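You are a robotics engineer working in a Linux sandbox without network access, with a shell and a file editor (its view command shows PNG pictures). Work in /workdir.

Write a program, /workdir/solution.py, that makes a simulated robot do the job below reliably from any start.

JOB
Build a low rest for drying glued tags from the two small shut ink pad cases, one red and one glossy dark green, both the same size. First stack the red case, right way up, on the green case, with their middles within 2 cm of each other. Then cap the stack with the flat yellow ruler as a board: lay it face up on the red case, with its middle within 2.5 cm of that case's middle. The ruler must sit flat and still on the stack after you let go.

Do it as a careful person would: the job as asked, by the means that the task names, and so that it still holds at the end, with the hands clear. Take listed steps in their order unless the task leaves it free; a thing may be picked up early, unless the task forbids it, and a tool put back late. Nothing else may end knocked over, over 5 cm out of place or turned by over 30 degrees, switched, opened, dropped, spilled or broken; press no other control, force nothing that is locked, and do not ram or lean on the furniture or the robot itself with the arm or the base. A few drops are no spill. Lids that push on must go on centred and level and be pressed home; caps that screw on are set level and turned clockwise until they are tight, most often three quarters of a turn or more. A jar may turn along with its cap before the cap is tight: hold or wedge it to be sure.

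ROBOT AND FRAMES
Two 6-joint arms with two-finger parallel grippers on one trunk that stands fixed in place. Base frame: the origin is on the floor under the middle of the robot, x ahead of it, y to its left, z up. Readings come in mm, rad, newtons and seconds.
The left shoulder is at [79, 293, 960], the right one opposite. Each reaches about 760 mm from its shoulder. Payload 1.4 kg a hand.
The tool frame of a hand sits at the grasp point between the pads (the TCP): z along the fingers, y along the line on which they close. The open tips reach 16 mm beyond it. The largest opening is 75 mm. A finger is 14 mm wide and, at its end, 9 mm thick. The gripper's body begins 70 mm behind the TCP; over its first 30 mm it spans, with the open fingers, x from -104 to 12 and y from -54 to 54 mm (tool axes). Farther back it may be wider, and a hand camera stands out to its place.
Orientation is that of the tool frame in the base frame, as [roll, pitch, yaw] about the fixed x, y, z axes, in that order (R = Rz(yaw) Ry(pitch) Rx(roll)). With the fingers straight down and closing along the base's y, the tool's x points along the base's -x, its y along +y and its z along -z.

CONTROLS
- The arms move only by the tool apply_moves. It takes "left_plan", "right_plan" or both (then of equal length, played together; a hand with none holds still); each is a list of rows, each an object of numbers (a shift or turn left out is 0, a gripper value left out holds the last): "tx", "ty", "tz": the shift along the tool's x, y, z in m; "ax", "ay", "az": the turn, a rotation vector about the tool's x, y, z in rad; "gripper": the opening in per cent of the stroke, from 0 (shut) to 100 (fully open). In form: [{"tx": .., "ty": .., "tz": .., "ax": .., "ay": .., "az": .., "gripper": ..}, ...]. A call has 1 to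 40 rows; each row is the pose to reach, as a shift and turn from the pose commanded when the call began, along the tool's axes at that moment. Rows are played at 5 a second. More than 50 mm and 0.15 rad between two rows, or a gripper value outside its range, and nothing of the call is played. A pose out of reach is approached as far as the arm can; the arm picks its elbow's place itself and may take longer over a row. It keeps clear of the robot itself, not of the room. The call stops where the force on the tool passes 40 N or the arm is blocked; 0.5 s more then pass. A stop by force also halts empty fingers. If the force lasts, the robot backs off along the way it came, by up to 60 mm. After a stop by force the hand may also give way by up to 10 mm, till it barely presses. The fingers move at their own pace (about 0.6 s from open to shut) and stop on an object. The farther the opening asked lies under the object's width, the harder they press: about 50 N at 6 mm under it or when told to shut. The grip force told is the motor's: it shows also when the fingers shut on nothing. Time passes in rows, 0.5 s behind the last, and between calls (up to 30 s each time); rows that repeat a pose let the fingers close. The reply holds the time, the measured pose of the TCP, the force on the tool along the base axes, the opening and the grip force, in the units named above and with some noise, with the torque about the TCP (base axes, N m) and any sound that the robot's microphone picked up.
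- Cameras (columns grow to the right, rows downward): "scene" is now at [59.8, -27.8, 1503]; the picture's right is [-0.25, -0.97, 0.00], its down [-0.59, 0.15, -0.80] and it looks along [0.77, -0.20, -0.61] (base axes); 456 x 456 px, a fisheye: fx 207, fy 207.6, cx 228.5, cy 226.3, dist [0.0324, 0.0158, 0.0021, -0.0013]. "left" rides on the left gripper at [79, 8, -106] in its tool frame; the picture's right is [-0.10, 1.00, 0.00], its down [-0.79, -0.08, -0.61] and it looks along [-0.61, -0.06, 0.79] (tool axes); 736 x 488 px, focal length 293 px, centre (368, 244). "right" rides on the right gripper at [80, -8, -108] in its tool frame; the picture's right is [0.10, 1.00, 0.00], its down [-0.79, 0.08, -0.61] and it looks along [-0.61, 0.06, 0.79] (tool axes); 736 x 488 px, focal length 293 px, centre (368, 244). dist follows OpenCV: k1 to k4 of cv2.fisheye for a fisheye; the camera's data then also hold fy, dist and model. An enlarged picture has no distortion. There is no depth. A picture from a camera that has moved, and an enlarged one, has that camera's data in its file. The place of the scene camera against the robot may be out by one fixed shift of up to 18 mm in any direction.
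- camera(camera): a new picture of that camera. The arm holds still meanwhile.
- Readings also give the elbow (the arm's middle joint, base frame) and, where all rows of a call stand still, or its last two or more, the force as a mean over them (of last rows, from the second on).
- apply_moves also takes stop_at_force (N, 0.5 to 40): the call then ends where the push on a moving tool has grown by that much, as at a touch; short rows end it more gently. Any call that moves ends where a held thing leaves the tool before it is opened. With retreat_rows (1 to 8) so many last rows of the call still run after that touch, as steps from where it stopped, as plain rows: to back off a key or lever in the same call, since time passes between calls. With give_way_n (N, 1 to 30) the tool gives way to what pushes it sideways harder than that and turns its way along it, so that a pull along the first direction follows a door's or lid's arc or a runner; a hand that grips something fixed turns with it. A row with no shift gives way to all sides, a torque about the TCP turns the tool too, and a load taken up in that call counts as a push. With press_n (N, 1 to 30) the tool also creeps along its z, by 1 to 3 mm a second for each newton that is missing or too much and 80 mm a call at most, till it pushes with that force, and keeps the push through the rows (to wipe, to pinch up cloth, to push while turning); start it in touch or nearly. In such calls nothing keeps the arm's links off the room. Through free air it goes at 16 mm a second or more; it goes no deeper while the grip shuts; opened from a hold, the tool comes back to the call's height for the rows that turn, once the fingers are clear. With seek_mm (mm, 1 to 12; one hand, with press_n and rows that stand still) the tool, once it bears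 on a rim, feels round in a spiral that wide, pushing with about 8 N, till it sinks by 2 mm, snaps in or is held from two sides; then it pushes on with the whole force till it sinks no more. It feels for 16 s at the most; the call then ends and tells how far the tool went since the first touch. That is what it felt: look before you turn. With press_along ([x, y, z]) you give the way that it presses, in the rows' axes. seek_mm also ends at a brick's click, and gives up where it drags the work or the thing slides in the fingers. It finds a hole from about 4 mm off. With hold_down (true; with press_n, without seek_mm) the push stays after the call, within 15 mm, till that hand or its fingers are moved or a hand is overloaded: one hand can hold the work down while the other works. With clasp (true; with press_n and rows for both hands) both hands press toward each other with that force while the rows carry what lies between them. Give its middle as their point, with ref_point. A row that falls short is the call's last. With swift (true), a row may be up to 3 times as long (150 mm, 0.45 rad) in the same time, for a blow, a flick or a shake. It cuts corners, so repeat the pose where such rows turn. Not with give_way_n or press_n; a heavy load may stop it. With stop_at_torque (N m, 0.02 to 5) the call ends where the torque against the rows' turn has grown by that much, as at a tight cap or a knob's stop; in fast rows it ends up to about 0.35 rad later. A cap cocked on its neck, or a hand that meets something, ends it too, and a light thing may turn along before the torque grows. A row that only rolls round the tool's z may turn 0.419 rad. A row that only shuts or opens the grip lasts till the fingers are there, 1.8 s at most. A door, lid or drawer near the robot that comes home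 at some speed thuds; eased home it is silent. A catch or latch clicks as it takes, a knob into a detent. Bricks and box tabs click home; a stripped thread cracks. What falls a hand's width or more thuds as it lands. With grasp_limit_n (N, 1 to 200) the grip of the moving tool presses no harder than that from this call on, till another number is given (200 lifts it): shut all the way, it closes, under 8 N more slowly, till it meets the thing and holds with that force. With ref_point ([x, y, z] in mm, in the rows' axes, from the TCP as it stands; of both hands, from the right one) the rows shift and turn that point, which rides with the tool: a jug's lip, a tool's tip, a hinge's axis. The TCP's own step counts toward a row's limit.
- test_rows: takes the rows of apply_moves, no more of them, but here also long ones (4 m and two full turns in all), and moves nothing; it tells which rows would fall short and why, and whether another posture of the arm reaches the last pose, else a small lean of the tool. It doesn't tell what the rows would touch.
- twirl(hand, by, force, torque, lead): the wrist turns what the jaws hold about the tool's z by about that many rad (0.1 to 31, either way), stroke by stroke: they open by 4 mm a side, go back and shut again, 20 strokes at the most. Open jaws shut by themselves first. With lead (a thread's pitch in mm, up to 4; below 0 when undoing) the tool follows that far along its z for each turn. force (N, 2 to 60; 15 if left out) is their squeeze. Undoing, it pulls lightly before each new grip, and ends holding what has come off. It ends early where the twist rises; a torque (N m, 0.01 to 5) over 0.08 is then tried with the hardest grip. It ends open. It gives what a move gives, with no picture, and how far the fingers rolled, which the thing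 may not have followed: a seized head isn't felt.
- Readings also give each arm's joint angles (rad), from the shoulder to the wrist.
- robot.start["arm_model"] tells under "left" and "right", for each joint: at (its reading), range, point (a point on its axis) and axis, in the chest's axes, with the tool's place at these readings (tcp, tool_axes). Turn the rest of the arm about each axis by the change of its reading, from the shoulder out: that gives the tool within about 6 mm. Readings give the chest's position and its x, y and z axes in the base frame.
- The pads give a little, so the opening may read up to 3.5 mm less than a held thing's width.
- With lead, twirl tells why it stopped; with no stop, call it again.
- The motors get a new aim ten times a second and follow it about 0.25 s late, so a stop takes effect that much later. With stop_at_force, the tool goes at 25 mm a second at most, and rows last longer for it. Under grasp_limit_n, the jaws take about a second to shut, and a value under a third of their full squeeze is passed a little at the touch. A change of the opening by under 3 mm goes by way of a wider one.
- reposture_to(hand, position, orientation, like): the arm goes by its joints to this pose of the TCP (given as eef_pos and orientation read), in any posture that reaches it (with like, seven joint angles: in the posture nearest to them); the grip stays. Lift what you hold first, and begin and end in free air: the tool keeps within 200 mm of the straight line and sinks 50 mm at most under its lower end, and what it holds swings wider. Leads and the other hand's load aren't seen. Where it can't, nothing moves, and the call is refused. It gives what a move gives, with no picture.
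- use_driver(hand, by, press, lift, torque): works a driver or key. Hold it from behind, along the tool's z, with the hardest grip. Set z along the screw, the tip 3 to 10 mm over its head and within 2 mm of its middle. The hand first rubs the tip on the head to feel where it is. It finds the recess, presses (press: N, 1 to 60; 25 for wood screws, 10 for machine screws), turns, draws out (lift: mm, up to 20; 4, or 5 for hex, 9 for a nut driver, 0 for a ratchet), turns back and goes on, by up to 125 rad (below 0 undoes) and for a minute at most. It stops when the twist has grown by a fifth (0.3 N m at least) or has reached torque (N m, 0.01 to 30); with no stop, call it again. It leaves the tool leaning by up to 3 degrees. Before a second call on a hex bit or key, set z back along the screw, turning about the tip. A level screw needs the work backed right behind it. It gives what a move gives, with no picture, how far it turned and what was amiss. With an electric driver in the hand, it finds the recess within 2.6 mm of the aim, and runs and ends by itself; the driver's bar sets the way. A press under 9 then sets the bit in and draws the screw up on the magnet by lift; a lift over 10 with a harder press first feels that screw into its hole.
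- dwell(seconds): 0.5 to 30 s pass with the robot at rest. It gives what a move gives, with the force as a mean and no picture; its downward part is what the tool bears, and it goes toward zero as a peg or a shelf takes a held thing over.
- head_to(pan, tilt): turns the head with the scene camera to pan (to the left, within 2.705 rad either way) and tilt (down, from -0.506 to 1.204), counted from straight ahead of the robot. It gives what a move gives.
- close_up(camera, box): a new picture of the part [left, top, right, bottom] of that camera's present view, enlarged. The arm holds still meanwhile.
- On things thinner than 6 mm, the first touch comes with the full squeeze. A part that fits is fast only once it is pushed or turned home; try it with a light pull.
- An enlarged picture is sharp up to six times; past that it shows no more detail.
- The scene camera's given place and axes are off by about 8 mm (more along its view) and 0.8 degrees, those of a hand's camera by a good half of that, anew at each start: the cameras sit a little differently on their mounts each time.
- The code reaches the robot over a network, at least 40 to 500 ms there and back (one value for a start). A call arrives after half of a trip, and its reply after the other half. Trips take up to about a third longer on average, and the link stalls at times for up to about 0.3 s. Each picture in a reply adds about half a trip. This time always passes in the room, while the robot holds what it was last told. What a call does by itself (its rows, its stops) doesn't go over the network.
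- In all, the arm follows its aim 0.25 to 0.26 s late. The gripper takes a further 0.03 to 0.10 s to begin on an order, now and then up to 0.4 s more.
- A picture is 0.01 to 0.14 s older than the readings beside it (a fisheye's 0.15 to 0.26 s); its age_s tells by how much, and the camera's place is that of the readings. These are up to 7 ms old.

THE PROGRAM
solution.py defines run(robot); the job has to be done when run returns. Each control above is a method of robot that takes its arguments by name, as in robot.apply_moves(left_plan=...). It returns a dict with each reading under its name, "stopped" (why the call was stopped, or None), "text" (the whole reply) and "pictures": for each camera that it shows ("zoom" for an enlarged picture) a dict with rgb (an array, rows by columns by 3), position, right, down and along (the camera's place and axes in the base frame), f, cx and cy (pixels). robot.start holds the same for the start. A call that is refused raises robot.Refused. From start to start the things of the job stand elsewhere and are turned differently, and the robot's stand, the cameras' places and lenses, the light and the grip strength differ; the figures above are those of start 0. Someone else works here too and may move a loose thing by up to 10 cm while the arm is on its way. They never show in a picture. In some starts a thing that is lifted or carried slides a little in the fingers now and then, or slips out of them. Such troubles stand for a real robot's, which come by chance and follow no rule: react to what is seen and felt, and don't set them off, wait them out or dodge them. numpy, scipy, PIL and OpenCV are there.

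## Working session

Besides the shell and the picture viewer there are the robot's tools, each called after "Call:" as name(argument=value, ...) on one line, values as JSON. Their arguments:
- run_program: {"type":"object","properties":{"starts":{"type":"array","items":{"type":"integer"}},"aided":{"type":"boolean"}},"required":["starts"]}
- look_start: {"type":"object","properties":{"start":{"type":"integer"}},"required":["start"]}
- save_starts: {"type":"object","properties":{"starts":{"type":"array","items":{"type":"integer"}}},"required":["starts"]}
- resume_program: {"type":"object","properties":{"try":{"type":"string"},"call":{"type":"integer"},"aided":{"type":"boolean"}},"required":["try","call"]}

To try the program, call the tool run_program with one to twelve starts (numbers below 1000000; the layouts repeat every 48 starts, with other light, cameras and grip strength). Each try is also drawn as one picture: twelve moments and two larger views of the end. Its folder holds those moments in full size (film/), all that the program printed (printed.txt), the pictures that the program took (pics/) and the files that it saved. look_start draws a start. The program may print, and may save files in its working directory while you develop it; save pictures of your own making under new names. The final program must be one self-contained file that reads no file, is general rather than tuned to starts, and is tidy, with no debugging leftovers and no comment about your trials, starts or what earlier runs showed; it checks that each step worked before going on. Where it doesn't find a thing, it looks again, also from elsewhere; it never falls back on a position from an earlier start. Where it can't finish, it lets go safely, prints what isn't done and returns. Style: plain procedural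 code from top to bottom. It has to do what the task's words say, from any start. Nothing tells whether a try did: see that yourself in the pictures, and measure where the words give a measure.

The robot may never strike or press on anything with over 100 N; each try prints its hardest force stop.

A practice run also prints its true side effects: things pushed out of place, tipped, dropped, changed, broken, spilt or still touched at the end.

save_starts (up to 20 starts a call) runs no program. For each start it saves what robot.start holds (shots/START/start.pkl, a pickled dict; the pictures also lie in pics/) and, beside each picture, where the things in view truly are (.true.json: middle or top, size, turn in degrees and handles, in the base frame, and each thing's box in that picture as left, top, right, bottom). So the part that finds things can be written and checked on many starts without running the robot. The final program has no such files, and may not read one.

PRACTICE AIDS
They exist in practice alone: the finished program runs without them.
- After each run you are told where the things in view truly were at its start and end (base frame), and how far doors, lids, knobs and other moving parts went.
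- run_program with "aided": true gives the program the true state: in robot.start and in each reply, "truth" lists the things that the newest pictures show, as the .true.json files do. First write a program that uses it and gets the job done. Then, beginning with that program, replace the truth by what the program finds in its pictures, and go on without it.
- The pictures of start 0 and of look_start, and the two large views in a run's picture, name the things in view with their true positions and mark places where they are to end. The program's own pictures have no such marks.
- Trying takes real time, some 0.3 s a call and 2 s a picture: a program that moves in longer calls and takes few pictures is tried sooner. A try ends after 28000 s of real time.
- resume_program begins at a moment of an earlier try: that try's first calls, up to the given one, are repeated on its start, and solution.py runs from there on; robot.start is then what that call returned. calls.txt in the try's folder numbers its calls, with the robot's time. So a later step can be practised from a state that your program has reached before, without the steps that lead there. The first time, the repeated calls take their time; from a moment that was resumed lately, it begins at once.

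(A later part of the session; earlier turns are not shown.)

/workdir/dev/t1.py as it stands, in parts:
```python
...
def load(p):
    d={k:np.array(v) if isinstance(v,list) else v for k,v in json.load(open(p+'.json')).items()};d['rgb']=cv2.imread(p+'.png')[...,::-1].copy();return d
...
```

```bash
cd /workdir/dev; cat p3_motion.py p4_plan.py
```

```text
# ---------------------------------------------------------------- moving

def hand(side):
    """Best estimate of the tool's true pose."""
    return true_pose(side, tool_reading(side, state.reply), state.error[side])


def path(side, start, goal, step):
    """Poses from start to goal; the hand swings round the way that the wrist can follow."""
    arm = [np.arctan2(*(T[1::-1, 3] - SHOULDER[side][1::-1])) for T in (start, goal)]
    swing = wrap(heading(goal) - arm[1]) - wrap(heading(start) - arm[0]) + arm[1] - arm[0]
    lean = rotvec_of(np.linalg.inv(start) @ pose(rotvec=-swing * UP) @ goal)
    shift = goal[:3, 3] - start[:3, 3]
    count = 1 + int(max(np.linalg.norm(shift) / step, (abs(swing) + np.linalg.norm(lean)) / (step / 300)))
    return [pose(t * shift) @ turn_about(start[:3, 3], t * swing * UP) @ start @ pose(rotvec=t * lean)
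            for t in np.arange(1, count + 1) / count]


def play(side, aims, opening=None, **options):
    """Command the arm through these poses, given as it reads them; tells whether it ran to the end."""
    for first in range(0, len(aims), 20):
        rows, back = [], np.linalg.inv(state.aim[side])
        for aim in aims[first:first + 20]:
            step = back @ aim
            rows.append(dict(zip(("tx", "ty", "tz", "ax", "ay", "az"), np.r_[step[:3, 3] / 1000, rotvec_of(step)].tolist())))
            if opening is not None:
                rows[-1]["gripper"] = float(np.clip(100 * opening / STROKE, 0, 100))
        state.reply = state.robot.apply_moves(**{side + "_plan": rows}, **options)
        if state.reply["stopped"]:
            state.aim[side] = tool_reading(side, state.reply)
            return False
        state.aim[side] = aim
    return True


def move(side, *goals, step=35.0, opening=None):
    """Move the tool through these true poses."""
    aims = [state.aim[side]]
    for goal in goals:
        aims += path(side, aims[-1], read_pose(side, goal), step)
    return play(side, aims[1:] + aims[-1:], opening)


def miss(side, goal):
    """Shift and turn, in base axes, that the tool still has to make."""
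    now = hand(side)
    return goal[:3, 3] - now[:3, 3], rotvec_of(goal @ np.linalg.inv(now))


def push_aim(side, shift, turn=(0, 0, 0), step=12.0):
    """Shift and turn the commanded pose from where it is."""
    aim = state.aim[side]
    aims = path(side, aim, pose(shift) @ turn_about(aim[:3, 3], turn) @ aim, step)
    return play(side, aims + aims[-1:])


def lower(side, goal, way, beyond):
    """Ease the tool along way to goal and up to beyond farther, but only until something bears it.

    Tells whether it was borne. That shows in the aim running ahead of the tool by more than joint friction explains.
    """
    free_lag = 5.0
    for _ in range(30):
        shift, turn = miss(side, goal)
        left = shift @ way + beyond
        if left < 1.2:
            return False
        before = tool_reading(side, state.reply)[:3, 3]
        if not push_aim(side, 0.6 * (shift - (shift @ way) * way) + np.clip(left / 2, 1.5, 3) * way, 0.6 * turn):
            return True
        now = tool_reading(side, state.reply)[:3, 3]
        lag = (state.aim[side][:3, 3] - now) @ way
        note('  lower', miss(side, goal)[0], 'lag', lag, goal[:3, :3].T @ miss(side, goal)[1] / DEG, state.reply[side + '_contact_force'])
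        if (now - before) @ way > 1.0:
            free_lag = max(lag, 3.0)
        elif lag > free_lag + (6.0 if shift @ way < 6 else 10.0):
            return True
    return False


def unload(side, angle):
    """Turn the aim up about the shoulder, whose friction holds the arm back most."""
    pitch_axis = wrist_axes(side, state.aim[side])[2]
    return play(side, [turn_about(SHOULDER[side], -angle * pitch_axis) @ state.aim[side]] * 2)


def relax(side):
    """Take the aim back to the height at which the tool is, so that it stops pressing."""
    now = tool_reading(side, state.reply)[:3, 3]
    return unload(side, (now[2] - state.aim[side][2, 3]) / np.linalg.norm((now - SHOULDER[side])[:2]))


def rise(side, height, way=UP):
    """Draw the tool back gently from where it is; tells whether that went through."""
    start = hand(side)
    if not (relax(side) and unload(side, 0.018) and push_aim(side, 14 * way, step=5.0)):
        return False
    shift, turn = miss(side, pose(height * way) @ start)
    note('  rise', miss(side, start)[0], start[:3, :3].T @ turn / DEG)
    return push_aim(side, shift, turn, step=12.0)


def set_opening(side, opening, rows=5):
    play(side, [state.aim[side]] * rows, opening)
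    return state.reply[side + "_gripper_width"]


def hand_pose(x, y, z, yaw, tilt):
    """Tool poses whose fingers close level and lean from straight down by tilt, pointing toward yaw."""
    tilt = np.asarray(tilt, float)
    lean = np.zeros(tilt.shape + (4, 4))
    lean[..., 0, 0] = lean[..., 2, 2] = -np.cos(tilt)
    lean[..., 0, 2], lean[..., 2, 0] = np.sin(tilt), -np.sin(tilt)
    lean[..., 1, 1] = lean[..., 3, 3] = 1
    return flat_pose(x, y, z, yaw) @ lean


def park(side):
    """Take the hand up and to its side, out of the head camera's view of the table."""
    now = hand(side)
    rest = hand_pose(290, np.sign(SHOULDER[side][1]) * 450, TABLE + 250, np.sign(SHOULDER[side][1]) * 0.3, 0.1)
    clear = now @ pose((0, 0, -max(TABLE + 130 - now[2, 3], 0) / max(-now[2, 2], 0.7)))
    if np.linalg.norm(rest[:3, 3] - now[:3, 3]) > 25:
        move(side, clear, rest, step=40.0, opening=None if state.held and state.held.side == side else STROKE)


# ---------------------------------------------------------------- looking

def hand_view(side):
    view = make_view(side, state.robot.camera(camera=side)["pictures"][side])
    if not state.calibrated[side] and state.reply[side + "_gripper_width"] > STROKE - 5:
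        state.calibrated[side] = calibrate_mount(view)
        view.clear = past_gripper(view, state.reply[side + "_gripper_width"])
    away = np.linalg.inv(state.last_view[side]) @ view.read
    change = min(0.1 + np.linalg.norm(away[:3, 3]) / 300 + np.linalg.norm(rotvec_of(away)), 1.0)
    state.covariance[side] = state.covariance[side] + change * np.diag(ARM_DRIFT ** 2)
    state.last_view[side] = view.read
    return view


def head_view(point, half):
    """An enlarged picture of the head camera round a point; half is half its width in the camera's pixels."""
    picture = state.head_picture
    x, y, z = (np.linalg.inv(lens_pose(picture)) @ np.r_[point, 1])[:3]
    angle = np.arctan2(np.hypot(x, y), z)
    angle *= np.polyval([*picture.get("dist", [])[::-1], 1], angle ** 2)
    pixel = [picture["cx"], picture["cy"]] + picture["f"] * angle * np.array([x, y]) / max(np.hypot(x, y), 1e-6)
    pixel = np.clip(pixel, half, np.array(picture["rgb"].shape[1::-1]) - half)
    box = [int(value) for value in (*(pixel - half), *(pixel + half))]
    state.covariance["scene"] = state.covariance["scene"] + np.diag((0.1 * HEAD_SPREAD) ** 2)
    return make_view("scene", state.robot.close_up(camera="scene", box=box)["pictures"]["zoom"])


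def turn_head(pan, tilt):
    state.reply = state.robot.head_to(pan=pan, tilt=tilt)
    state.head_picture = state.robot.camera(camera="scene")["pictures"]["scene"]


def close_view(name, T):
    return head_view(T[:3, 3], 48 if name == "ruler" else 38)


def find_anywhere(view, name):
    """Seek a thing in the whole of a wide view of the head camera, and check each likely place close up."""
    found = [T for score, T in search(view, camera_pose(view, state.error["scene"]), name, view.clear) if score > 0.3]
    for _ in range(3):
        if found:
            here = [T for T in found if gap_between(T, found[0]) < 60]
            found = [T for T in found if gap_between(T, here[0]) >= 60]
            if locate(close_view(name, here[0]), name, here[:4]):
                return True
    return False


def begin(robot):
    start = robot.start
    state.robot, state.reply, state.things, state.seen, state.held = robot, start, {}, set(), None
    state.aim = {side: tool_reading(side, start) for side in SHOULDER}
    state.last_view = dict(state.aim)
    state.given_mount = {side: np.linalg.inv(state.aim[side]) @ lens_pose(start["pictures"][side]) for side in SHOULDER}
    state.mount = dict(state.given_mount)
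    state.lens = {side: SimpleNamespace(camera=side, f=picture["f"], shape=picture["rgb"].shape[:2],
                                        centre=np.array([picture["cx"], picture["cy"]]))
                  for side, picture in start["pictures"].items()}
    state.sighted = {side: False for side in SHOULDER}
    state.calibrated = {side: False for side in SHOULDER}
    state.error = {"scene": np.zeros(6), "left": np.zeros(7), "right": np.zeros(7)}
    state.covariance = {key: np.diag((HEAD_SPREAD if key == "scene" else ARM_SPREAD) ** 2) for key in state.error}


# ---------------------------------------------------------------- planning

def grips(name):
    """Ways to hold a thing across its width, as tool poses in its frame, and a cost for each."""
    farthest = GRIP_RANGE[name]
    flip, back, tilt = grid([0, np.pi], np.linspace(-0.6, 1, 9) * farthest,
                            DEG * np.array([-20, -10, 0, 10, 20, 28, 35, 40, 44, 47, 50]))
    height = TIP_CLEARANCE[name] + TIP_REACH * np.cos(tilt) + TIP_HALF_WIDTH * np.abs(np.sin(tilt))
    poses = flat_pose(0, 0, 0, flip) @ hand_pose(TIP_REACH * -np.sin(tilt) - back, 0, height, 0, tilt)
    return poses, (back / farthest) ** 2 + (tilt / (50 * DEG)) ** 4 + np.maximum(-tilt, 0)


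def penalty(margin, scale):
    return np.where(margin > 2, 4 * np.exp(-np.maximum(margin, 0) / scale), np.inf)


def distance_to(name, T, points):
    length, width, height = SIZE[name]
    local = carry_points(np.linalg.inv(T), points) - height / 2 * UP
    return np.linalg.norm(np.maximum(np.abs(local) - np.array([length, width, height]) / 2, 0), axis=-1)


def hand_cost(side, name, tools, crowded=True):
    """Cost of having the hand at these poses: by its reach and, if crowded, by its nearness to other things."""
    cost = penalty(joint_room(side, tools), 10.0)
    if crowded:
        fingers = [np.c_[finger_points(FINGER_BALLS[:, :3], OPENING[name], sign), FINGER_BALLS[:, 3]] for sign in (-1, 1)]
        balls, reached = np.vstack([BODY_BALLS] + fingers), np.isfinite(cost)
        points = carry_points(tools[reached], balls[:, :3])
        cost[reached] += penalty((points[..., 2] - TABLE - balls[:, 3])[:, :len(BODY_BALLS)].min(-1) + 2, 2.0)
        for other, T in state.things.items():
            if other != name:
                underneath = name in state.things and state.things[name][2, 3] > T[2, 3] + SIZE[other][2] / 3
                cost[reached] += penalty((distance_to(other, T, points) - balls[:, 3]).min(-1) + 2 + 6 * underneath, 5.0)
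    return cost


def goals_on(side, support):
    """Poses for a thing on top of the support, and their costs: it may stop a little short of the middle."""
    T = state.things[support]
    short, yaw = grid([0, 4, 8], np.arange(0, np.pi, 5 * DEG))
    towards = SHOULDER[side] - T[:3, 3]
    x, y = T[:2, 3, None] + short * towards[:2, None] / np.linalg.norm(towards[:2])
    yaw = np.r_[yaw, yaw + np.pi] + heading(T)
    return flat_pose(np.tile(x, 2), np.tile(y, 2), T[2, 3] + SIZE[support][2], yaw), np.tile(short / 6, 2) ** 2


def footprints(name, poses):
    """Points of the table under a thing at these poses and a little round it."""
    length, width, _ = SIZE[name]
    points = carry_points(poses, top_points(name) * [1 + 40 / length, 1 + 40 / width, 0])
    points[..., 2] = TABLE
    return points


def clutter_at(points):
    """Share of each set of points that was not bare table when the head camera last looked."""
    view = state.wide
    return 1 - sample(view.bare, project(view, camera_pose(view, state.error["scene"]), points)).mean(1)


def free_spots(name):
    """Poses in which to lay a thing on the table, and their costs."""
    x, y, yaw = grid(np.arange(380, 621, 40), np.arange(-160, 201, 40), np.arange(0, 2 * np.pi, 15 * DEG))
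    spots = flat_pose(x, y, TABLE, yaw)
    points = footprints(name, spots)
    costs = 20 * clutter_at(points)
    for other, T in state.things.items():
        if other != name:
            costs = costs + penalty(distance_to(other, T, points).min(1), 5.0)
    best = np.argsort(costs)[:800]
    return spots[best], costs[best]


def choose(name, support, sides):
    """The cheapest next carry of a thing: straight to its support, or to a spot on the table for a new grip.

    With no support the thing is only laid aside.
    """
    tools, grip_costs = grips(name)

    def cheapest(side, goals, goal_costs, final):
        if state.held:
            options, costs = np.linalg.inv(state.held.T)[None], 0
        else:
            options, costs = tools, grip_costs + hand_cost(side, name, state.things[name] @ tools)
        total = costs + goal_costs[:, None] + hand_cost(side, name, goals[:, None] @ options, crowded=not final)
        goal, grip = np.unravel_index(total.argmin(), total.shape)
        return SimpleNamespace(side=side, grip=options[grip], goal=goals[goal], final=final, cost=total.min())

    def onward(side, spots):
        goals, goal_costs = goals_on(side, support)
        ending = (goal_costs[:, None] + hand_cost(side, name, goals[:, None] @ tools, crowded=False)).min(0)
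        return (grip_costs + ending + hand_cost(side, name, spots[:, None] @ tools)).min(1)

    plans = [cheapest(side, *goals_on(side, support), True) for side in sides if support]
    if all(plan.cost > DETOUR_COST for plan in plans):
        spots, costs = free_spots(name)
        if support:
            costs = costs + DETOUR_COST + np.minimum(*(onward(side, spots) for side in SHOULDER))
        plans += [cheapest(side, spots, costs, False) for side in sides]
    return min(plans, key=lambda plan: plan.cost)


def viewpoint(side, name, near, lowest):
    """A tool pose at least lowest above near, and close to it, from which the hand's camera sees the thing well."""
    ahead, aside, up = grid(np.arange(-180, 61, 20), np.arange(-75, 76, 25), lowest + np.arange(0, 91, 30))
    shifts = np.c_[ahead, aside, up] @ flat_pose(0, 0, 0, heading(near))[:3, :3].T
    poses = flat_pose(*shifts.T, 0) @ near
    lens, eye = state.lens[side], state.mount[side]
    clear = past_gripper(lens, state.reply[side + "_gripper_width"] if state.held else OPENING.get(name, STROKE))
    if state.held:
        clear = cover(lens, eye, [carry_points(state.held.T, corners(state.held.name))], clear)
    clear = cv2.blur(clear, (41, 41), borderType=cv2.BORDER_CONSTANT)
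    shown = sum(sample(clear, project(lens, eye, carry_points(np.linalg.inv(poses) @ state.things[name], points))).mean(1)
                for points in (corners(name), top_points(name))) / 2
    cost = np.linalg.norm(shifts, axis=1) / 100 - 5 * shown + np.minimum(penalty(joint_room(side, poses), 5.0), 50)
    if state.held:
        cost += 2 * clutter_at(footprints(state.held.name, poses @ state.held.T))
    return poses[cost.argmin()]
```

```bash
cd /workdir/dev; cat p5_job.py dbg.py n.sh look.py show.py
```

```text
# ---------------------------------------------------------------- the job

def holding():
    """Tells whether the held thing is still in the fingers; if not, it is looked for below the hand."""
    held = state.held
    if held and abs(state.reply[held.side + "_gripper_width"] - SIZE[held.name][1] + 1) > 5:
        state.things[held.name] = resting(held.name, hand(held.side) @ held.T)
        state.held = None
    return state.held is not None


def look_at(side, name, near, lowest):
    """Bring the hand's camera to a view of a thing from above the tool pose near, and locate it."""
    opening = None if state.held else OPENING.get(name, STROKE) if state.calibrated[side] else STROKE
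    for extra in (0, 50):
        if not move(side, viewpoint(side, name, near, lowest + extra), opening=opening):
            return False
        view = hand_view(side)
        if state.held:
            check_hold(view)
        if locate(view, name):
            return True
    return False


def sight(side, name):
    """First look with an arm: steep and from high up, because its readings may still be far out."""
    place = state.things[name][:3, 3]
    out = place - SHOULDER[side]
    near = hand_pose(*place, np.arctan2(out[1], out[0]), np.interp(np.linalg.norm(out[:2]), [450, 700], [0.1, 0.5]))
    state.sighted[side] = look_at(side, name, near, 140)
    return state.sighted[side]


def reach_for(plan, name):
    """Bring the open fingers down round a thing, watching that it stays put; tells whether they are there."""
    side, before = plan.side, state.things[name]
    up = before[:3, 2]

    def grasp(height=0.0):
        return pose(height * up) @ state.things[name] @ plan.grip

    def unmoved():
        return locate(hand_view(side), name) and alike(before, state.things[name], 14, 6 * DEG)

    if not (move(side, raised(grasp(30), 30), grasp(30), step=20.0, opening=OPENING[name]) and unmoved()):
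        return False
    on_table = before[2, 3] < TABLE + 1
    move(side, grasp(14), step=10.0)
    borne = lower(side, grasp(), -up, 0.0 if name == "red" else 8.0 if on_table else 4.0)
    there = unmoved()
    left = grasp()[:3, :3].T @ miss(side, grasp())[0]
    note('down', borne, there, miss(side, grasp())[0], left)
    return there and abs(left[1]) < 8 and -miss(side, grasp())[0] @ up < 5 and (borne or name == "red" or not on_table)


def take(plan, name, support):
    """Pick a thing up; gives the plan as it stands then, or None."""
    side = plan.side
    if not state.sighted[side] and not sight(side, name):
        return None
    for _ in range(4):
        expected = state.things[name] @ plan.grip
        if not look_at(side, name, expected, 70):
            return None
        plan = choose(name, support, [side])
        note('plan', describe(plan))
        if plan.cost == np.inf:
            return None
        if alike(expected, state.things[name] @ plan.grip, 25, 15 * DEG):
            if reach_for(plan, name):
                break
            rise(side, 55)
    else:
        return None

    T = np.linalg.inv(hand(side)) @ state.things.pop(name)
    T[1, 3] = 0
    state.held = SimpleNamespace(side=side, name=name, T=T)
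    note('width', set_opening(side, 0, rows=7))
    if holding():
        check_hold(hand_view(side))
        rise(side, 40 if name == "red" else 55)
    return plan if holding() and check_hold(hand_view(side)) else None


def put(plan, name, support):
    """Carry the held thing to its goal and let go of it there."""
    side = plan.side
    for _ in range(3):
        before = plan.goal
        if plan.final:
            found = look_at(side, support, plan.goal @ np.linalg.inv(state.held.T), 35)
            if not holding():
                return
            plan = choose(name, support if found else None, [side])
            note('plan', describe(plan))

        def tool(height):
            return raised(plan.goal, height) @ np.linalg.inv(state.held.T)

        move(side, tool(35), tool(18), step=20.0)
        if not holding():
            return
        view = hand_view(side)
        check_hold(view)
        if plan.final:
            before = state.things[support]
            if locate(view, support):
                if not alike(before, state.things[support], 10, 10 * DEG):
                    rise(side, 25)
                    continue
                plan.goal = pose(state.things[support][:3, 3] - before[:3, 3]) @ plan.goal
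        borne = lower(side, tool(0), -UP, 8.0 if name == "red" else 0.0)
        note('down', borne, miss(side, tool(0))[0])
        if not holding():
            return
        if borne or name == "ruler":
            break
        rise(side, 45)
    let_go()


def let_go():
    side, name = state.held.side, state.held.name
    relax(side)
    check_hold(hand_view(side))
    state.things[name], state.held = resting(name, hand(side) @ state.held.T), None
    set_opening(side, SIZE[name][1] + 6, rows=3)
    set_opening(side, OPENING[name], rows=4)
    rise(side, 60)
    locate(hand_view(side), name)


def survey():
    """Find all things with the head camera; gives the names of those that it doesn't show."""
    for side in SHOULDER:
        park(side)
    turn_head(0.0, 0.95)
    state.wide, state.seen = head_view([560, 0, TABLE], 85), set()
    for name in 2 * list(SIZE):
        if name not in state.seen and not (name in state.things and locate(close_view(name, state.things[name]), name)):
            find_anywhere(state.wide, name)
    return [name for name in SIZE if name not in state.seen]


def lies_on(name, support, within):
    T, base = state.things[name], state.things[support]
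    return is_level(T) and abs(T[2, 3] - base[2, 3] - SIZE[support][2]) < 3 and gap_between(T, base) < within


def next_step():
    """The thing to move next and its support, or None when the job is done."""
    if not lies_on("red", "green", 16):
        return ("ruler", None) if state.things["ruler"][2, 3] > TABLE + 1 else ("red", "green")
    return None if lies_on("ruler", "red", 19) else ("ruler", "red")


def run(robot):
    begin(robot)
    for _ in range(6):
        missing = survey()
        note('SURVEY', missing, 'gaps', [round(float(gap_between(state.things[a], state.things[b])), 1) for a, b in (('red', 'green'), ('ruler', 'red')) if not missing])
        if missing:
            break
        step = next_step()
        if step is None:
            print("The red case lies on the green one, and the ruler on top.")
            return
        plan = choose(*step, SHOULDER)
        note('plan', describe(plan))
        if plan.cost == np.inf:
            break
        plan = take(plan, *step)
        if plan:
            put(plan, *step)
        elif state.held:
            put(choose(step[0], None, [state.held.side]), step[0], None)
    print("Not done")

# ---- development harness
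import pickle as _pk, time as _time
np.set_printoptions(suppress=True,linewidth=200,precision=1)
_LOG=[];_NOTES=[]
def note(*a): _NOTES.append(f'[{len(_LOG)-1}] '+' '.join(f'{x:.2f}' if isinstance(x,float) else str(x) for x in a))
class _Rec:
    def __init__(s,r): s.r=r;s.start=r.start;s.Refused=r.Refused;_LOG.append(('start',{},r.start))
    def __getattr__(s,n):
        def f(**k):
            r=getattr(s.r,n)(**k);_LOG.append((n,k,r))
            if n=='apply_moves' and r['stopped']: note('STOPPED',r['stopped'])
            if n=='camera' and 'truth' in r and k['camera']!='scene':
                T=r['truth'];T=T['things'] if isinstance(T,dict) else T
                note('   truth',' | '.join(f"{t['name'][:5]} {t['centre']} {t.get('yaw',t.get('now'))} {t.get('tilt','')}" for t in T if t['name'] in('ink pad','ruler') or 'pad lid' in t['name'] and abs(t['now'])>0.5))
            return r
        return f
_SNAP=[]
import copy as _cp
def _state():
    d={k:_cp.deepcopy(v) for k,v in vars(state).items() if k not in('robot','reply','head_picture','wide')}
    d['reply']={k:v for k,v in state.reply.items() if k!='pictures'};return d
_locate=locate
def locate(view,name,guesses=None):
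    bef=_state();old=dict(state.things);t=_time.time();ok=_locate(view,name,guesses);e=state.error[view.camera]
    k=max(i for i,l in enumerate(_LOG) if l[2].get('pictures'))
    mv=''
    if ok and name in old: d=np.linalg.inv(old[name])@state.things[name];mv=f'moved {d[:2,3]} {heading(d)/DEG:.1f}'
    note('look',view.camera,name,ok,(f'{state.things[name][:3,3]} {heading(state.things[name])/DEG:.0f}' if ok else ''),mv,'lean %.0f'%(np.arccos(min(state.things[name][2,2],1))/DEG) if ok and not is_level(state.things[name]) else '','err',e[:-3]/DEG,e[-3:],'%.1fs'%(_time.time()-t))
    _SNAP.append((k,name,ok,camera_pose(view,e),all_poses(view),bef,view.camera,guesses))
    return ok
_check=check_hold
def check_hold(view):
    bef=_state();old=state.held.T;ok=_check(view);d=np.linalg.inv(old)@state.held.T
    k=max(i for i,l in enumerate(_LOG) if l[2].get('pictures'));note('hold',ok,d[:3,3],rotvec_of(d)/DEG)
    _SNAP.append((k,'held',ok,camera_pose(view,state.error[view.camera]),all_poses(view),bef,view.camera,None))
    return ok
_run=run
def run(robot):
    try: _run(_Rec(robot))
    finally:
        if getattr(robot,'replay',0) is not True: _pk.dump(_LOG,open('log.pkl','wb'))
        _pk.dump(_SNAP,open('snap.pkl','wb'));open('notes.txt','w').write('\n'.join(_NOTES)+'\n')
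def describe(p):
    g=p.grip;tilt=np.arctan2(-g[2,0],-g[2,2]);d=np.array([np.cos(heading(g)),np.sin(heading(g))])
    return f'{p.side} cost {p.cost:.1f} tilt {tilt/DEG:.0f} back {-g[:2,3]@d-TIP_REACH*np.sin(tilt):.0f} final {p.final} goal {p.goal[:3,3]} {heading(p.goal)/DEG:.0f}'
#!/bin/bash
# n.sh RUN [from] [to] [all]
f=$(ls -d /workdir/runs/$1*|head -1)/notes.txt
awk -v a=${2:-0} -v b=${3:-9999} '{k=substr($1,2)+0; if(k>=a&&k<=b)print}' $f | sed 's/ink p //g; s/\.0,/,/g; s/\.0\]/]/g; s/  */ /g; s/\[ /[/g; s/ \]/]/g; s/ [0-9.]*s$//' | if [ -z "$4" ]; then grep -vE ' lower | truth | rise ' | sed 's/ err .*//'; else cat; fi | cut -c1-140 | head -${N:-70}
# re-run one look from its snapshot: python look.py RUN CALL [name] [zoom box l t r b]
import pickle,sys,glob
exec(open('p1_geometry.py').read()+open('p2_vision.py').read())
from ov import montage
np.set_printoptions(suppress=True,linewidth=200,precision=1)
def restore(L,s):
    import copy
    vars(state).update(copy.deepcopy(s[5]));pic=list(L[s[0]][2]['pictures'].values())[0]
    return pic,make_view(s[6],pic)
if __name__=='__main__':
    d=glob.glob(f'../runs/{sys.argv[1]}*')[0];L=pickle.load(open(d+'/log.pkl','rb'));S=pickle.load(open(d+'/snap.pkl','rb'))
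    s=[s for s in S if s[0]==int(sys.argv[2]) and (len(sys.argv)<4 or s[1]==sys.argv[3])][0]
    pic,v=restore(L,s);ims=[];_fit=fit;_merit=merit
    def fit(view,eye_of,start,error,cov,things,others,radii):
        T0={n:t.T for n,t in things.items()}
        r=_fit(view,eye_of,start,error,cov,things,others,radii);eye=eye_of(r[0]);z=2
        im=pic['rgb'].copy();im[view.clear==0]//=2;im=cv2.resize(im,None,fx=z,fy=z,interpolation=cv2.INTER_CUBIC)
        print('fit',r[0][:-3]/DEG,r[0][-3:]);box=[]
        for n,t in things.items():
            cl=hidden_by(view,eye,n,t.T,{**others,**{k:q.T for k,q in things.items()}});txt=[]
            for e in outline(n,(np.linalg.inv(t.T)@eye)[:3,3]):
                rec=find_edge(view,eye,n,e,t.T,cl,3)
                m=None if rec is None or rec.pixels is None else misfit(view,eye,t.T,rec)
                col=(90,90,255) if rec is None else (255,0,255) if m is None else (0,255,255) if abs(m).max()<2.2 else (255,128,0)
                txt.append(e[2][:3]+(':-' if rec is None else ':no' if m is None else str(m)))
                P=carry_points(t.T,e[0][0]+np.linspace(0,1,20)[:,None]*(e[0][1]-e[0][0]));P=P[(P-eye[:3,3])@eye[:3,2]>10]
                px=project(view,eye,P)*z+(z-1)/2;box.append(px)
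                cv2.polylines(im,[(px*16).astype(np.int32)],False,col,1,cv2.LINE_AA,4)
            print('  ',n,t.T[:3,3],'%.1f'%(heading(t.T)/DEG),t.matched,t.in_sight,'like %.2f merit %.2f'%(likeness(view,eye,n,t.T[None],cl)[0],_merit(view,eye,n,t,others)),np.round(getattr(t,'dbg',0),2).tolist(),' '.join(txt))
        B=np.clip(np.vstack(box),0,np.array(im.shape[1::-1]));lo,hi=B.min(0)-40,B.max(0)+40;c=(lo+hi)/2;h=max((hi-lo)[1],(hi-lo)[0]/1.5)/2
        ims.append(cv2.warpAffine(im,np.array([[1,0,1.5*h-c[0]],[0,1,h-c[1]]]),(int(3*h),int(2*h))))
        return r
    print('held' if s[1]=='held' else 'locate',(check_hold(v) if s[1]=='held' else locate(v,s[1],s[7])))
    n=len(ims)
    if n: montage(ims[:6],'a.png',*((1,(1050,700)) if n==1 else (2,(750,500)) if n<=4 else (3,(525,350))))
import pickle,sys
exec(open('p1_geometry.py').read()+open('p2_vision.py').read())
from ov import montage
import glob
def rundir(a): return glob.glob(f'../runs/{a}*')[0]
def overlay(pic,eye,poses,z=1):
    v=SimpleNamespace(f=pic['f'],centre=np.array([pic['cx'],pic['cy']]));im=pic['rgb'].copy()
    if z>1: im=cv2.resize(im,None,fx=z,fy=z,interpolation=cv2.INTER_CUBIC)
    for n,T in poses.items():
        for e in outline(n,(np.linalg.inv(T)@eye)[:3,3]):
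            P=carry_points(T,e[0][0]+np.linspace(0,1,20)[:,None]*(e[0][1]-e[0][0]));P=P[(P-eye[:3,3])@eye[:3,2]>10]
            cv2.polylines(im,[((project(v,eye,P)*z+(z-1)/2)*16).astype(np.int32)],False,(0,255,255),1,cv2.LINE_AA,4)
    return im
if __name__=='__main__':
    d=rundir(sys.argv[1]);L=pickle.load(open(d+'/log.pkl','rb'));S=pickle.load(open(d+'/snap.pkl','rb'))
    want=[int(a) for a in sys.argv[2:]];ims=[]
    for s in {s[0]:s for s in S}.values():
        k,name,ok,eye,poses=s[:5]
        if want and k not in want: continue
        pic=list(L[k][2]['pictures'].values())[0];im=overlay(pic,eye,poses)
        if im.shape[1]<700: im=cv2.copyMakeBorder(im,0,488-im.shape[0],0,736-im.shape[1],0)
        cv2.putText(im,f'{k} {name} {ok}',(5,30),0,1,(255,0,255),2);ims.append(im)
    n=len(ims);montage(ims,'a.png',*((1,(1104,732)) if n==1 else (2,(736,488)) if n<=4 else (3,(520,345)) if n<=9 else (4,(400,265))))
```

```bash
cd /workdir/dev; cat ov.py; ./n.sh 012 | head -60; python show.py 012 31 35 37 49 72 77 83 115 134
```

```text
from base import *
import sys
def rect(c,yaw,L,W,z):
    a=np.radians(yaw);u=np.array([np.cos(a),np.sin(a)]);v=np.array([-u[1],u[0]])
    return np.array([[*(np.array(c[:2])+i*L/2*u+j*W/2*v),z] for i,j in((1,1),(-1,1),(-1,-1),(1,-1))])
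def draw(img,c,P,col=(0,255,255)):
    d=(P-c['position'])@c['along']
    if d.min()<10: return
    cv2.polylines(img,[(project(c,P)*16).astype(np.int32)],True,col,1,cv2.LINE_AA,4)
def montage(ims,name,cols=3,size=(490,325)):
    ims=[cv2.resize(i,size,interpolation=cv2.INTER_AREA) for i in ims]
    while len(ims)%cols: ims.append(ims[0]*0)
    W=np.vstack([np.hstack(ims[i:i+cols]) for i in range(0,len(ims),cols)])
    cv2.imwrite('/workdir/pics/'+name,W[...,::-1])
if __name__=='__main__':
    L=pickle.load(open('../runs/005_start0/log.pkl','rb'))
    T=[t for t in truth(L[0][1]) if t['name'] in('ink pad','ruler')]
    ims=[]
    for n,r in L:
        if n.startswith('camera') and 'scene' not in r['pictures']:
            c=list(r['pictures'].values())[0];im=c['rgb'].copy()
            for t in T: draw(im,c,rect(t['centre'],t['yaw'],*t['size'][:2],782 if t['name']=='ink pad' else 763))
            ims.append(im)
    montage(ims[0:28:3][:9],'a.png')
[6] look scene green True [565.4 -101.3 760.] -7
[7] look scene red True [426.7 -46.2 760.] 84
[8] look scene ruler True [489.1 152.6 760.] 126
[10] look left ruler True [489. 153. 760.] 125 moved [0.3 -0.2] -0.1
[10] === back 15 tilt 45 room 72.65
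[12] look left ruler True [490.1 153.6 760.] 126 moved [-0.1 -1.2] 0.1
[14] look left ruler True [490.2 153.7 760.] 125 moved [0. -0.2] -0.1
[24] look left ruler True [490.1 153.6 760.] 125 moved [-0. 0.2] -0.0
[24] down True True [1.1 -2. -1.8] [-0.3 -0.3 2.9]
[25] width 32.40
[26] hold True [-0. 0.2 0.2] [0. -0.9 -0.1]
[31] hold False [0. -0. -0.] [-0. 0. 0.]
[31] ## lift False droop 0.00 width 32.40
[33] hold True [0. -0.9 3.3] [0.7 1.6 0.4]
[33] ## dwell True droop 1.59 width 32.40
[35] hold False [-0. 0. -0.] [0. -0. -0.]
[35] ## carry False droop 1.59 width 32.40
[37] hold True [-0. -2.4 4.8] [0.5 4.8 3.2]
[37] ## low True droop 6.33 width 32.40
[49] hold False [0. -0. 0.] [0. -0. -0.]
[56] look left ruler True [491.1 150.1 760.] 122 moved [0.3 4.5] -3.5
[56] === back 36 tilt 40 room 72.97
[58] look left ruler True [490.2 150.8 760.] 122 moved [1.1 0.4] -0.0
[60] look left ruler True [490.1 150.7 760.] 122 moved [0. 0.1] -0.1
[70] look left ruler True [489.9 150.6 760.] 122 moved [0. 0.3] -0.1
[70] down True True [-1.5 0.6 -1.5] [1.9 -1. 0.3]
[71] width 32.50
[72] hold False [-0. -0. -0.] [0. -0. -0.]
[77] hold True [-0. -0.5 2.1] [0. 3.6 1.5]
[77] ## lift True droop 3.63 width 32.50
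[79] hold True [-0. -0.6 1.5] [0.4 -0.7 -0.3]
[79] ## dwell True droop 2.90 width 32.50
[81] hold True [0. -0.2 0.3] [-0. 0.9 0.4]
[81] ## carry True droop 3.78 width 32.50
[83] hold True [0. 2.3 -5.5] [-0.6 -3.9 -2.]
[83] ## low True droop -0.12 width 32.50
[93] hold False [0. 0. 0.] [-0. 0. 0.]
[100] look left ruler True [491.3 149.5 760.] 121 moved [-0. 0.7] -0.5
[100] === back 60 tilt 40 room 70.34
[102] look left ruler True [489.6 150.9 760.] 121 moved [2.2 0.8] 0.0
[104] look left ruler True [489.4 150.8 760.] 121 moved [0. 0.2] -0.3
[115] look left ruler False
[115] down True False [-0.7 -0.2 -1.8] [1.3 -0.7 1.3]
[115] reach failed
[119] === back 90 tilt 40 room 67.75
[121] look left ruler True [490.9 151.1 760.] 121 moved [-0.6 -1.4] 0.3
[123] look left ruler True [489.8 150.6 760.] 121 moved [0.2 1.2] 0.0
[134] look left ruler False
[134] down True False [-2.6 -0. -2.2] [2.5 -2.2 0.8]
[134] reach failed
[138] === back 60 tilt 20 room 91.35
[140] look left ruler True [490.3 150.5 760.] 121 moved [-0.4 -0.3] -0.3
[142] look left ruler True [490.2 150.4 760.] 121 moved [0. 0.1] -0.0
[153] look left ruler True [490.3 150.5 760.] 121 moved [-0. -0.] 0.1
[153] down True True [-3.3 0.7 -0.8] [2.5 -2.4 -0.]
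[154] width 32.10
[155] hold True [0. 0.7 -1.] [0. -1.5 -0.7]
[160] hold True [0. 0.2 0.] [0. -0.2 -0.1]
[160] ## lift True droop -0.16 width 32.10
[162] hold True [0. 0. -0.1] [-0. -0.1 -0.]
```

View /workdir/pics/a.png

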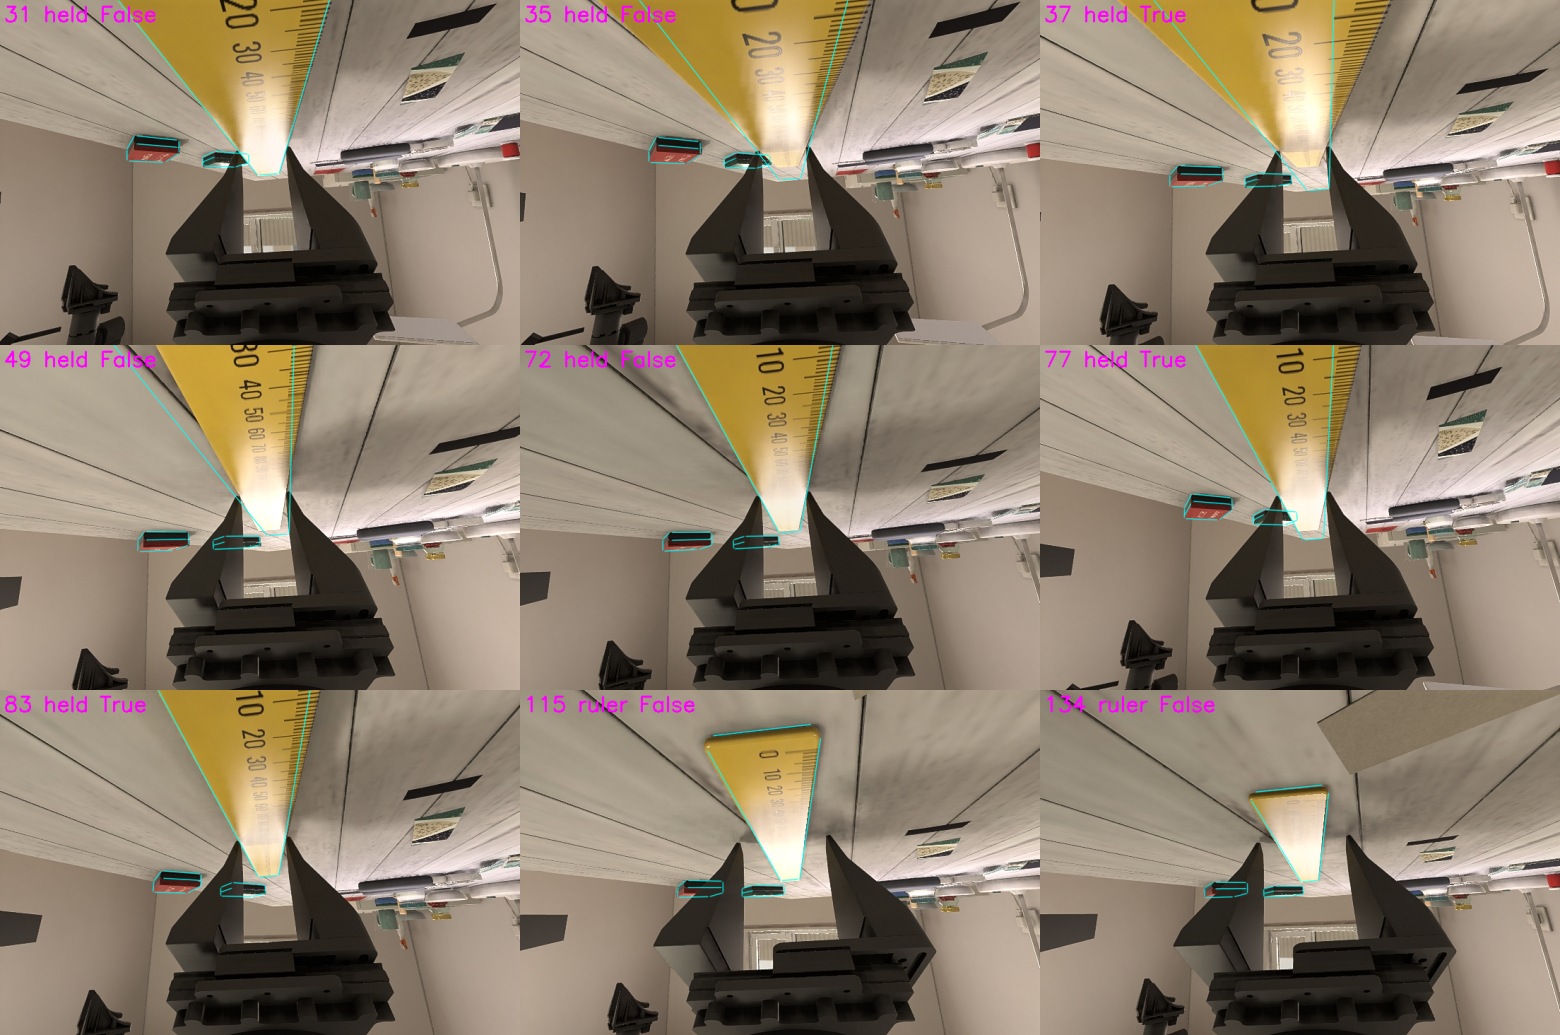

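```bash
cd /workdir/dev; python - <<'E'
import json,glob
f=glob.glob('../shots/1/pics/*scene*.true.json')[0]
d=json.load(open(f));T=d['things'] if isinstance(d,dict) else d
for t in T:
    if t['name'] in('ruler','ink pad'): print(t)
E
cat replay.py pl.py; ls ../runs ../shots; cat t1.py
```

```text
{'name': 'ink pad', 'centre': [441.0, -57.0, 768.0], 'size': [78.0, 56.0, 16.0], 'yaw': -96.0, 'tilt': 0, 'foot_top_z': [760.0, 776.0]}
{'name': 'ink pad', 'centre': [580.0, -112.0, 768.0], 'size': [78.0, 56.0, 16.0], 'yaw': 173.0, 'tilt': 0, 'foot_top_z': [760.0, 776.0]}
{'name': 'ruler', 'centre': [503.0, 141.0, 761.0], 'size': [312.0, 34.0, 3.0], 'yaw': -54.0, 'tilt': 0, 'foot_top_z': [760.0, 763.0], 'box': [225, 252, 300, 265]}
# replay a run's log offline with the current code: python replay.py RUN [stop_call]
import pickle,sys,glob,os
d=os.path.abspath(glob.glob(f'/workdir/runs/{sys.argv[1]}*')[0]);L=pickle.load(open(d+'/log.pkl','rb'))
class R:
    replay=True;start=L[0][2];Refused=KeyError;i=0
    def __getattr__(s,n):
        def f(**k):
            R.i+=1
            if R.i>=len(L) or L[R.i][0]!=n or (len(sys.argv)>2 and R.i>int(sys.argv[2])): raise SystemExit(f'replay ends at {R.i} {n}')
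            return L[R.i][2]
        return f
os.makedirs('/workdir/runs/rep',exist_ok=True);os.chdir('/workdir/runs/rep')
if os.path.islink('log.pkl'): os.remove('log.pkl')
os.symlink(d+'/log.pkl','log.pkl')
g={};exec(open('/workdir/solution.py').read(),g);g['run'](R())
import pickle,sys,time,json
exec(open('p1_geometry.py').read()+open('p2_vision.py').read()+open('p3_motion.py').read()+open('p4_plan.py').read())
np.set_printoptions(suppress=True,linewidth=200,precision=0)
def layout(i):
    T=json.load(open(f'../shots/{i}/pics/000_scene.true.json'))['things']
    for f in('left','right'): T+=json.load(open(f'../shots/{i}/pics/000_{f}.true.json'))['things']
    out={}
    pads=list({tuple(t['centre']):t for t in T if t['name']=='ink pad'}.values())
    for c,o in(('red','green'),('green','red')):
        lid=[t for t in T if t['name']==c+' ink pad lid']
        if not lid: continue
        pads.sort(key=lambda t:np.hypot(*(np.array(t['centre'])-lid[0]['centre'])[:2]))
        for n,t in zip((c,o),pads): out[n]=flat_pose(*t['centre'][:2],760,t['yaw']*DEG)
    if len(out)<2: return None
    if not [t for t in T if t['name']=='ruler']: return None
    t=[t for t in T if t['name']=='ruler'][0];out['ruler']=flat_pose(*t['centre'][:2],760,t['yaw']*DEG)
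    return out
def desc(p):
    g=p.grip;tilt=np.arctan2(g[2,0]*-1,-g[2,2]);d=np.array([np.cos(heading(g)),np.sin(heading(g))])
    return 'none'.ljust(29) if p.cost==np.inf else f'{p.side[0]} cost {p.cost:5.1f} tilt {tilt/DEG:3.0f} back {-g[:2,3]@d-14*np.sin(tilt):4.0f}'
if __name__=='__main__':
  state.error={s:np.zeros(7) for s in SHOULDER}
  for i in range(32):
    state.things=layout(i);t=time.time()
    if not state.things: print(i,'-');continue
    pos=state.things['red'][:2,3],heading(state.things['red'])/DEG
    p=choose('red','green',SHOULDER);state.things['red']=raised(state.things['green'],19)
    o=''
    for r in(30,60,90):
        GRIP_RANGE['ruler']=r;o+=' | '+desc(choose('ruler','red',SHOULDER))
    print(i,'%.0f'%np.linalg.norm(state.things['green'][:2,3]-SHOULDER['right'][:2]),pos[0],'%4.0f'%wrap(pos[1],180),desc(p),o)
../runs:
003_start0
004_start0
005_start0
005_start12
006_start12
007_start1
008_start1
009_start1
010_start1
011_start1
012_start1
rep

../shots:
0
1
10
11
12
13
14
15
16
17
18
19
2
20
21
22
23
24
25
26
27
28
29
3
30
31
4
5
6
7
8
9
import pickle,sys,time,json
exec(open('p1_geometry.py').read()+open('p2_vision.py').read())
from ov import montage
np.set_printoptions(suppress=True,linewidth=200,precision=2)
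def load(p):
    d={k:np.array(v) if isinstance(v,list) else v for k,v in json.load(open(p+'.json')).items()};d['rgb']=cv2.imread(p+'.png')[...,::-1].copy();return d
state.error={'scene':np.zeros(6)};state.covariance={'scene':np.diag(HEAD_SPREAD**2)};state.things={};state.held=None
w=make_view('scene',load('../runs/007_start1/pics/006_zoom'));p=load('../runs/007_start1/pics/007_zoom');v=make_view('scene',p)
eye=camera_pose(w,np.zeros(6))
F=search(w,eye,'red',TABLE,w.clear)
for s,T in F[:6]: print(s,T[:3,3],heading(T)/DEG)
ims=[]
for s,T in F[:3]:
    th=lying(T,T,(30.,15*DEG));eo=lambda e:camera_pose(v,e)
    e,_=fit(v,eo,np.zeros(6),np.zeros(6),state.covariance['scene'],{'red':th},{},(10,5,3))
    print(th.T[:3,3],heading(th.T)/DEG,th.matched,th.in_sight,likeness(v,eo(e),'red',th.T[None],v.clear),e)
    im=cv2.resize(p['rgb'],None,fx=3,fy=3,interpolation=cv2.INTER_CUBIC)
    for ed in outline('red',(np.linalg.inv(th.T)@eo(e))[:3,3]):
        P=project(v,eo(e),carry_points(th.T,ed[0]))*3+1
        cv2.polylines(im,[(P*16).astype(np.int32)],False,(0,255,255),1,cv2.LINE_AA,4)
        r=find_edge(v,eo(e),'red',ed,th.T,v.clear,3)
        print('  ',ed[2],None if r is None else None if r.pixels is None else misfit(v,eo(e),th.T,r))
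    ims.append(im[450:850,450:950])
montage(ims,'a.png',3,(500,400))
```

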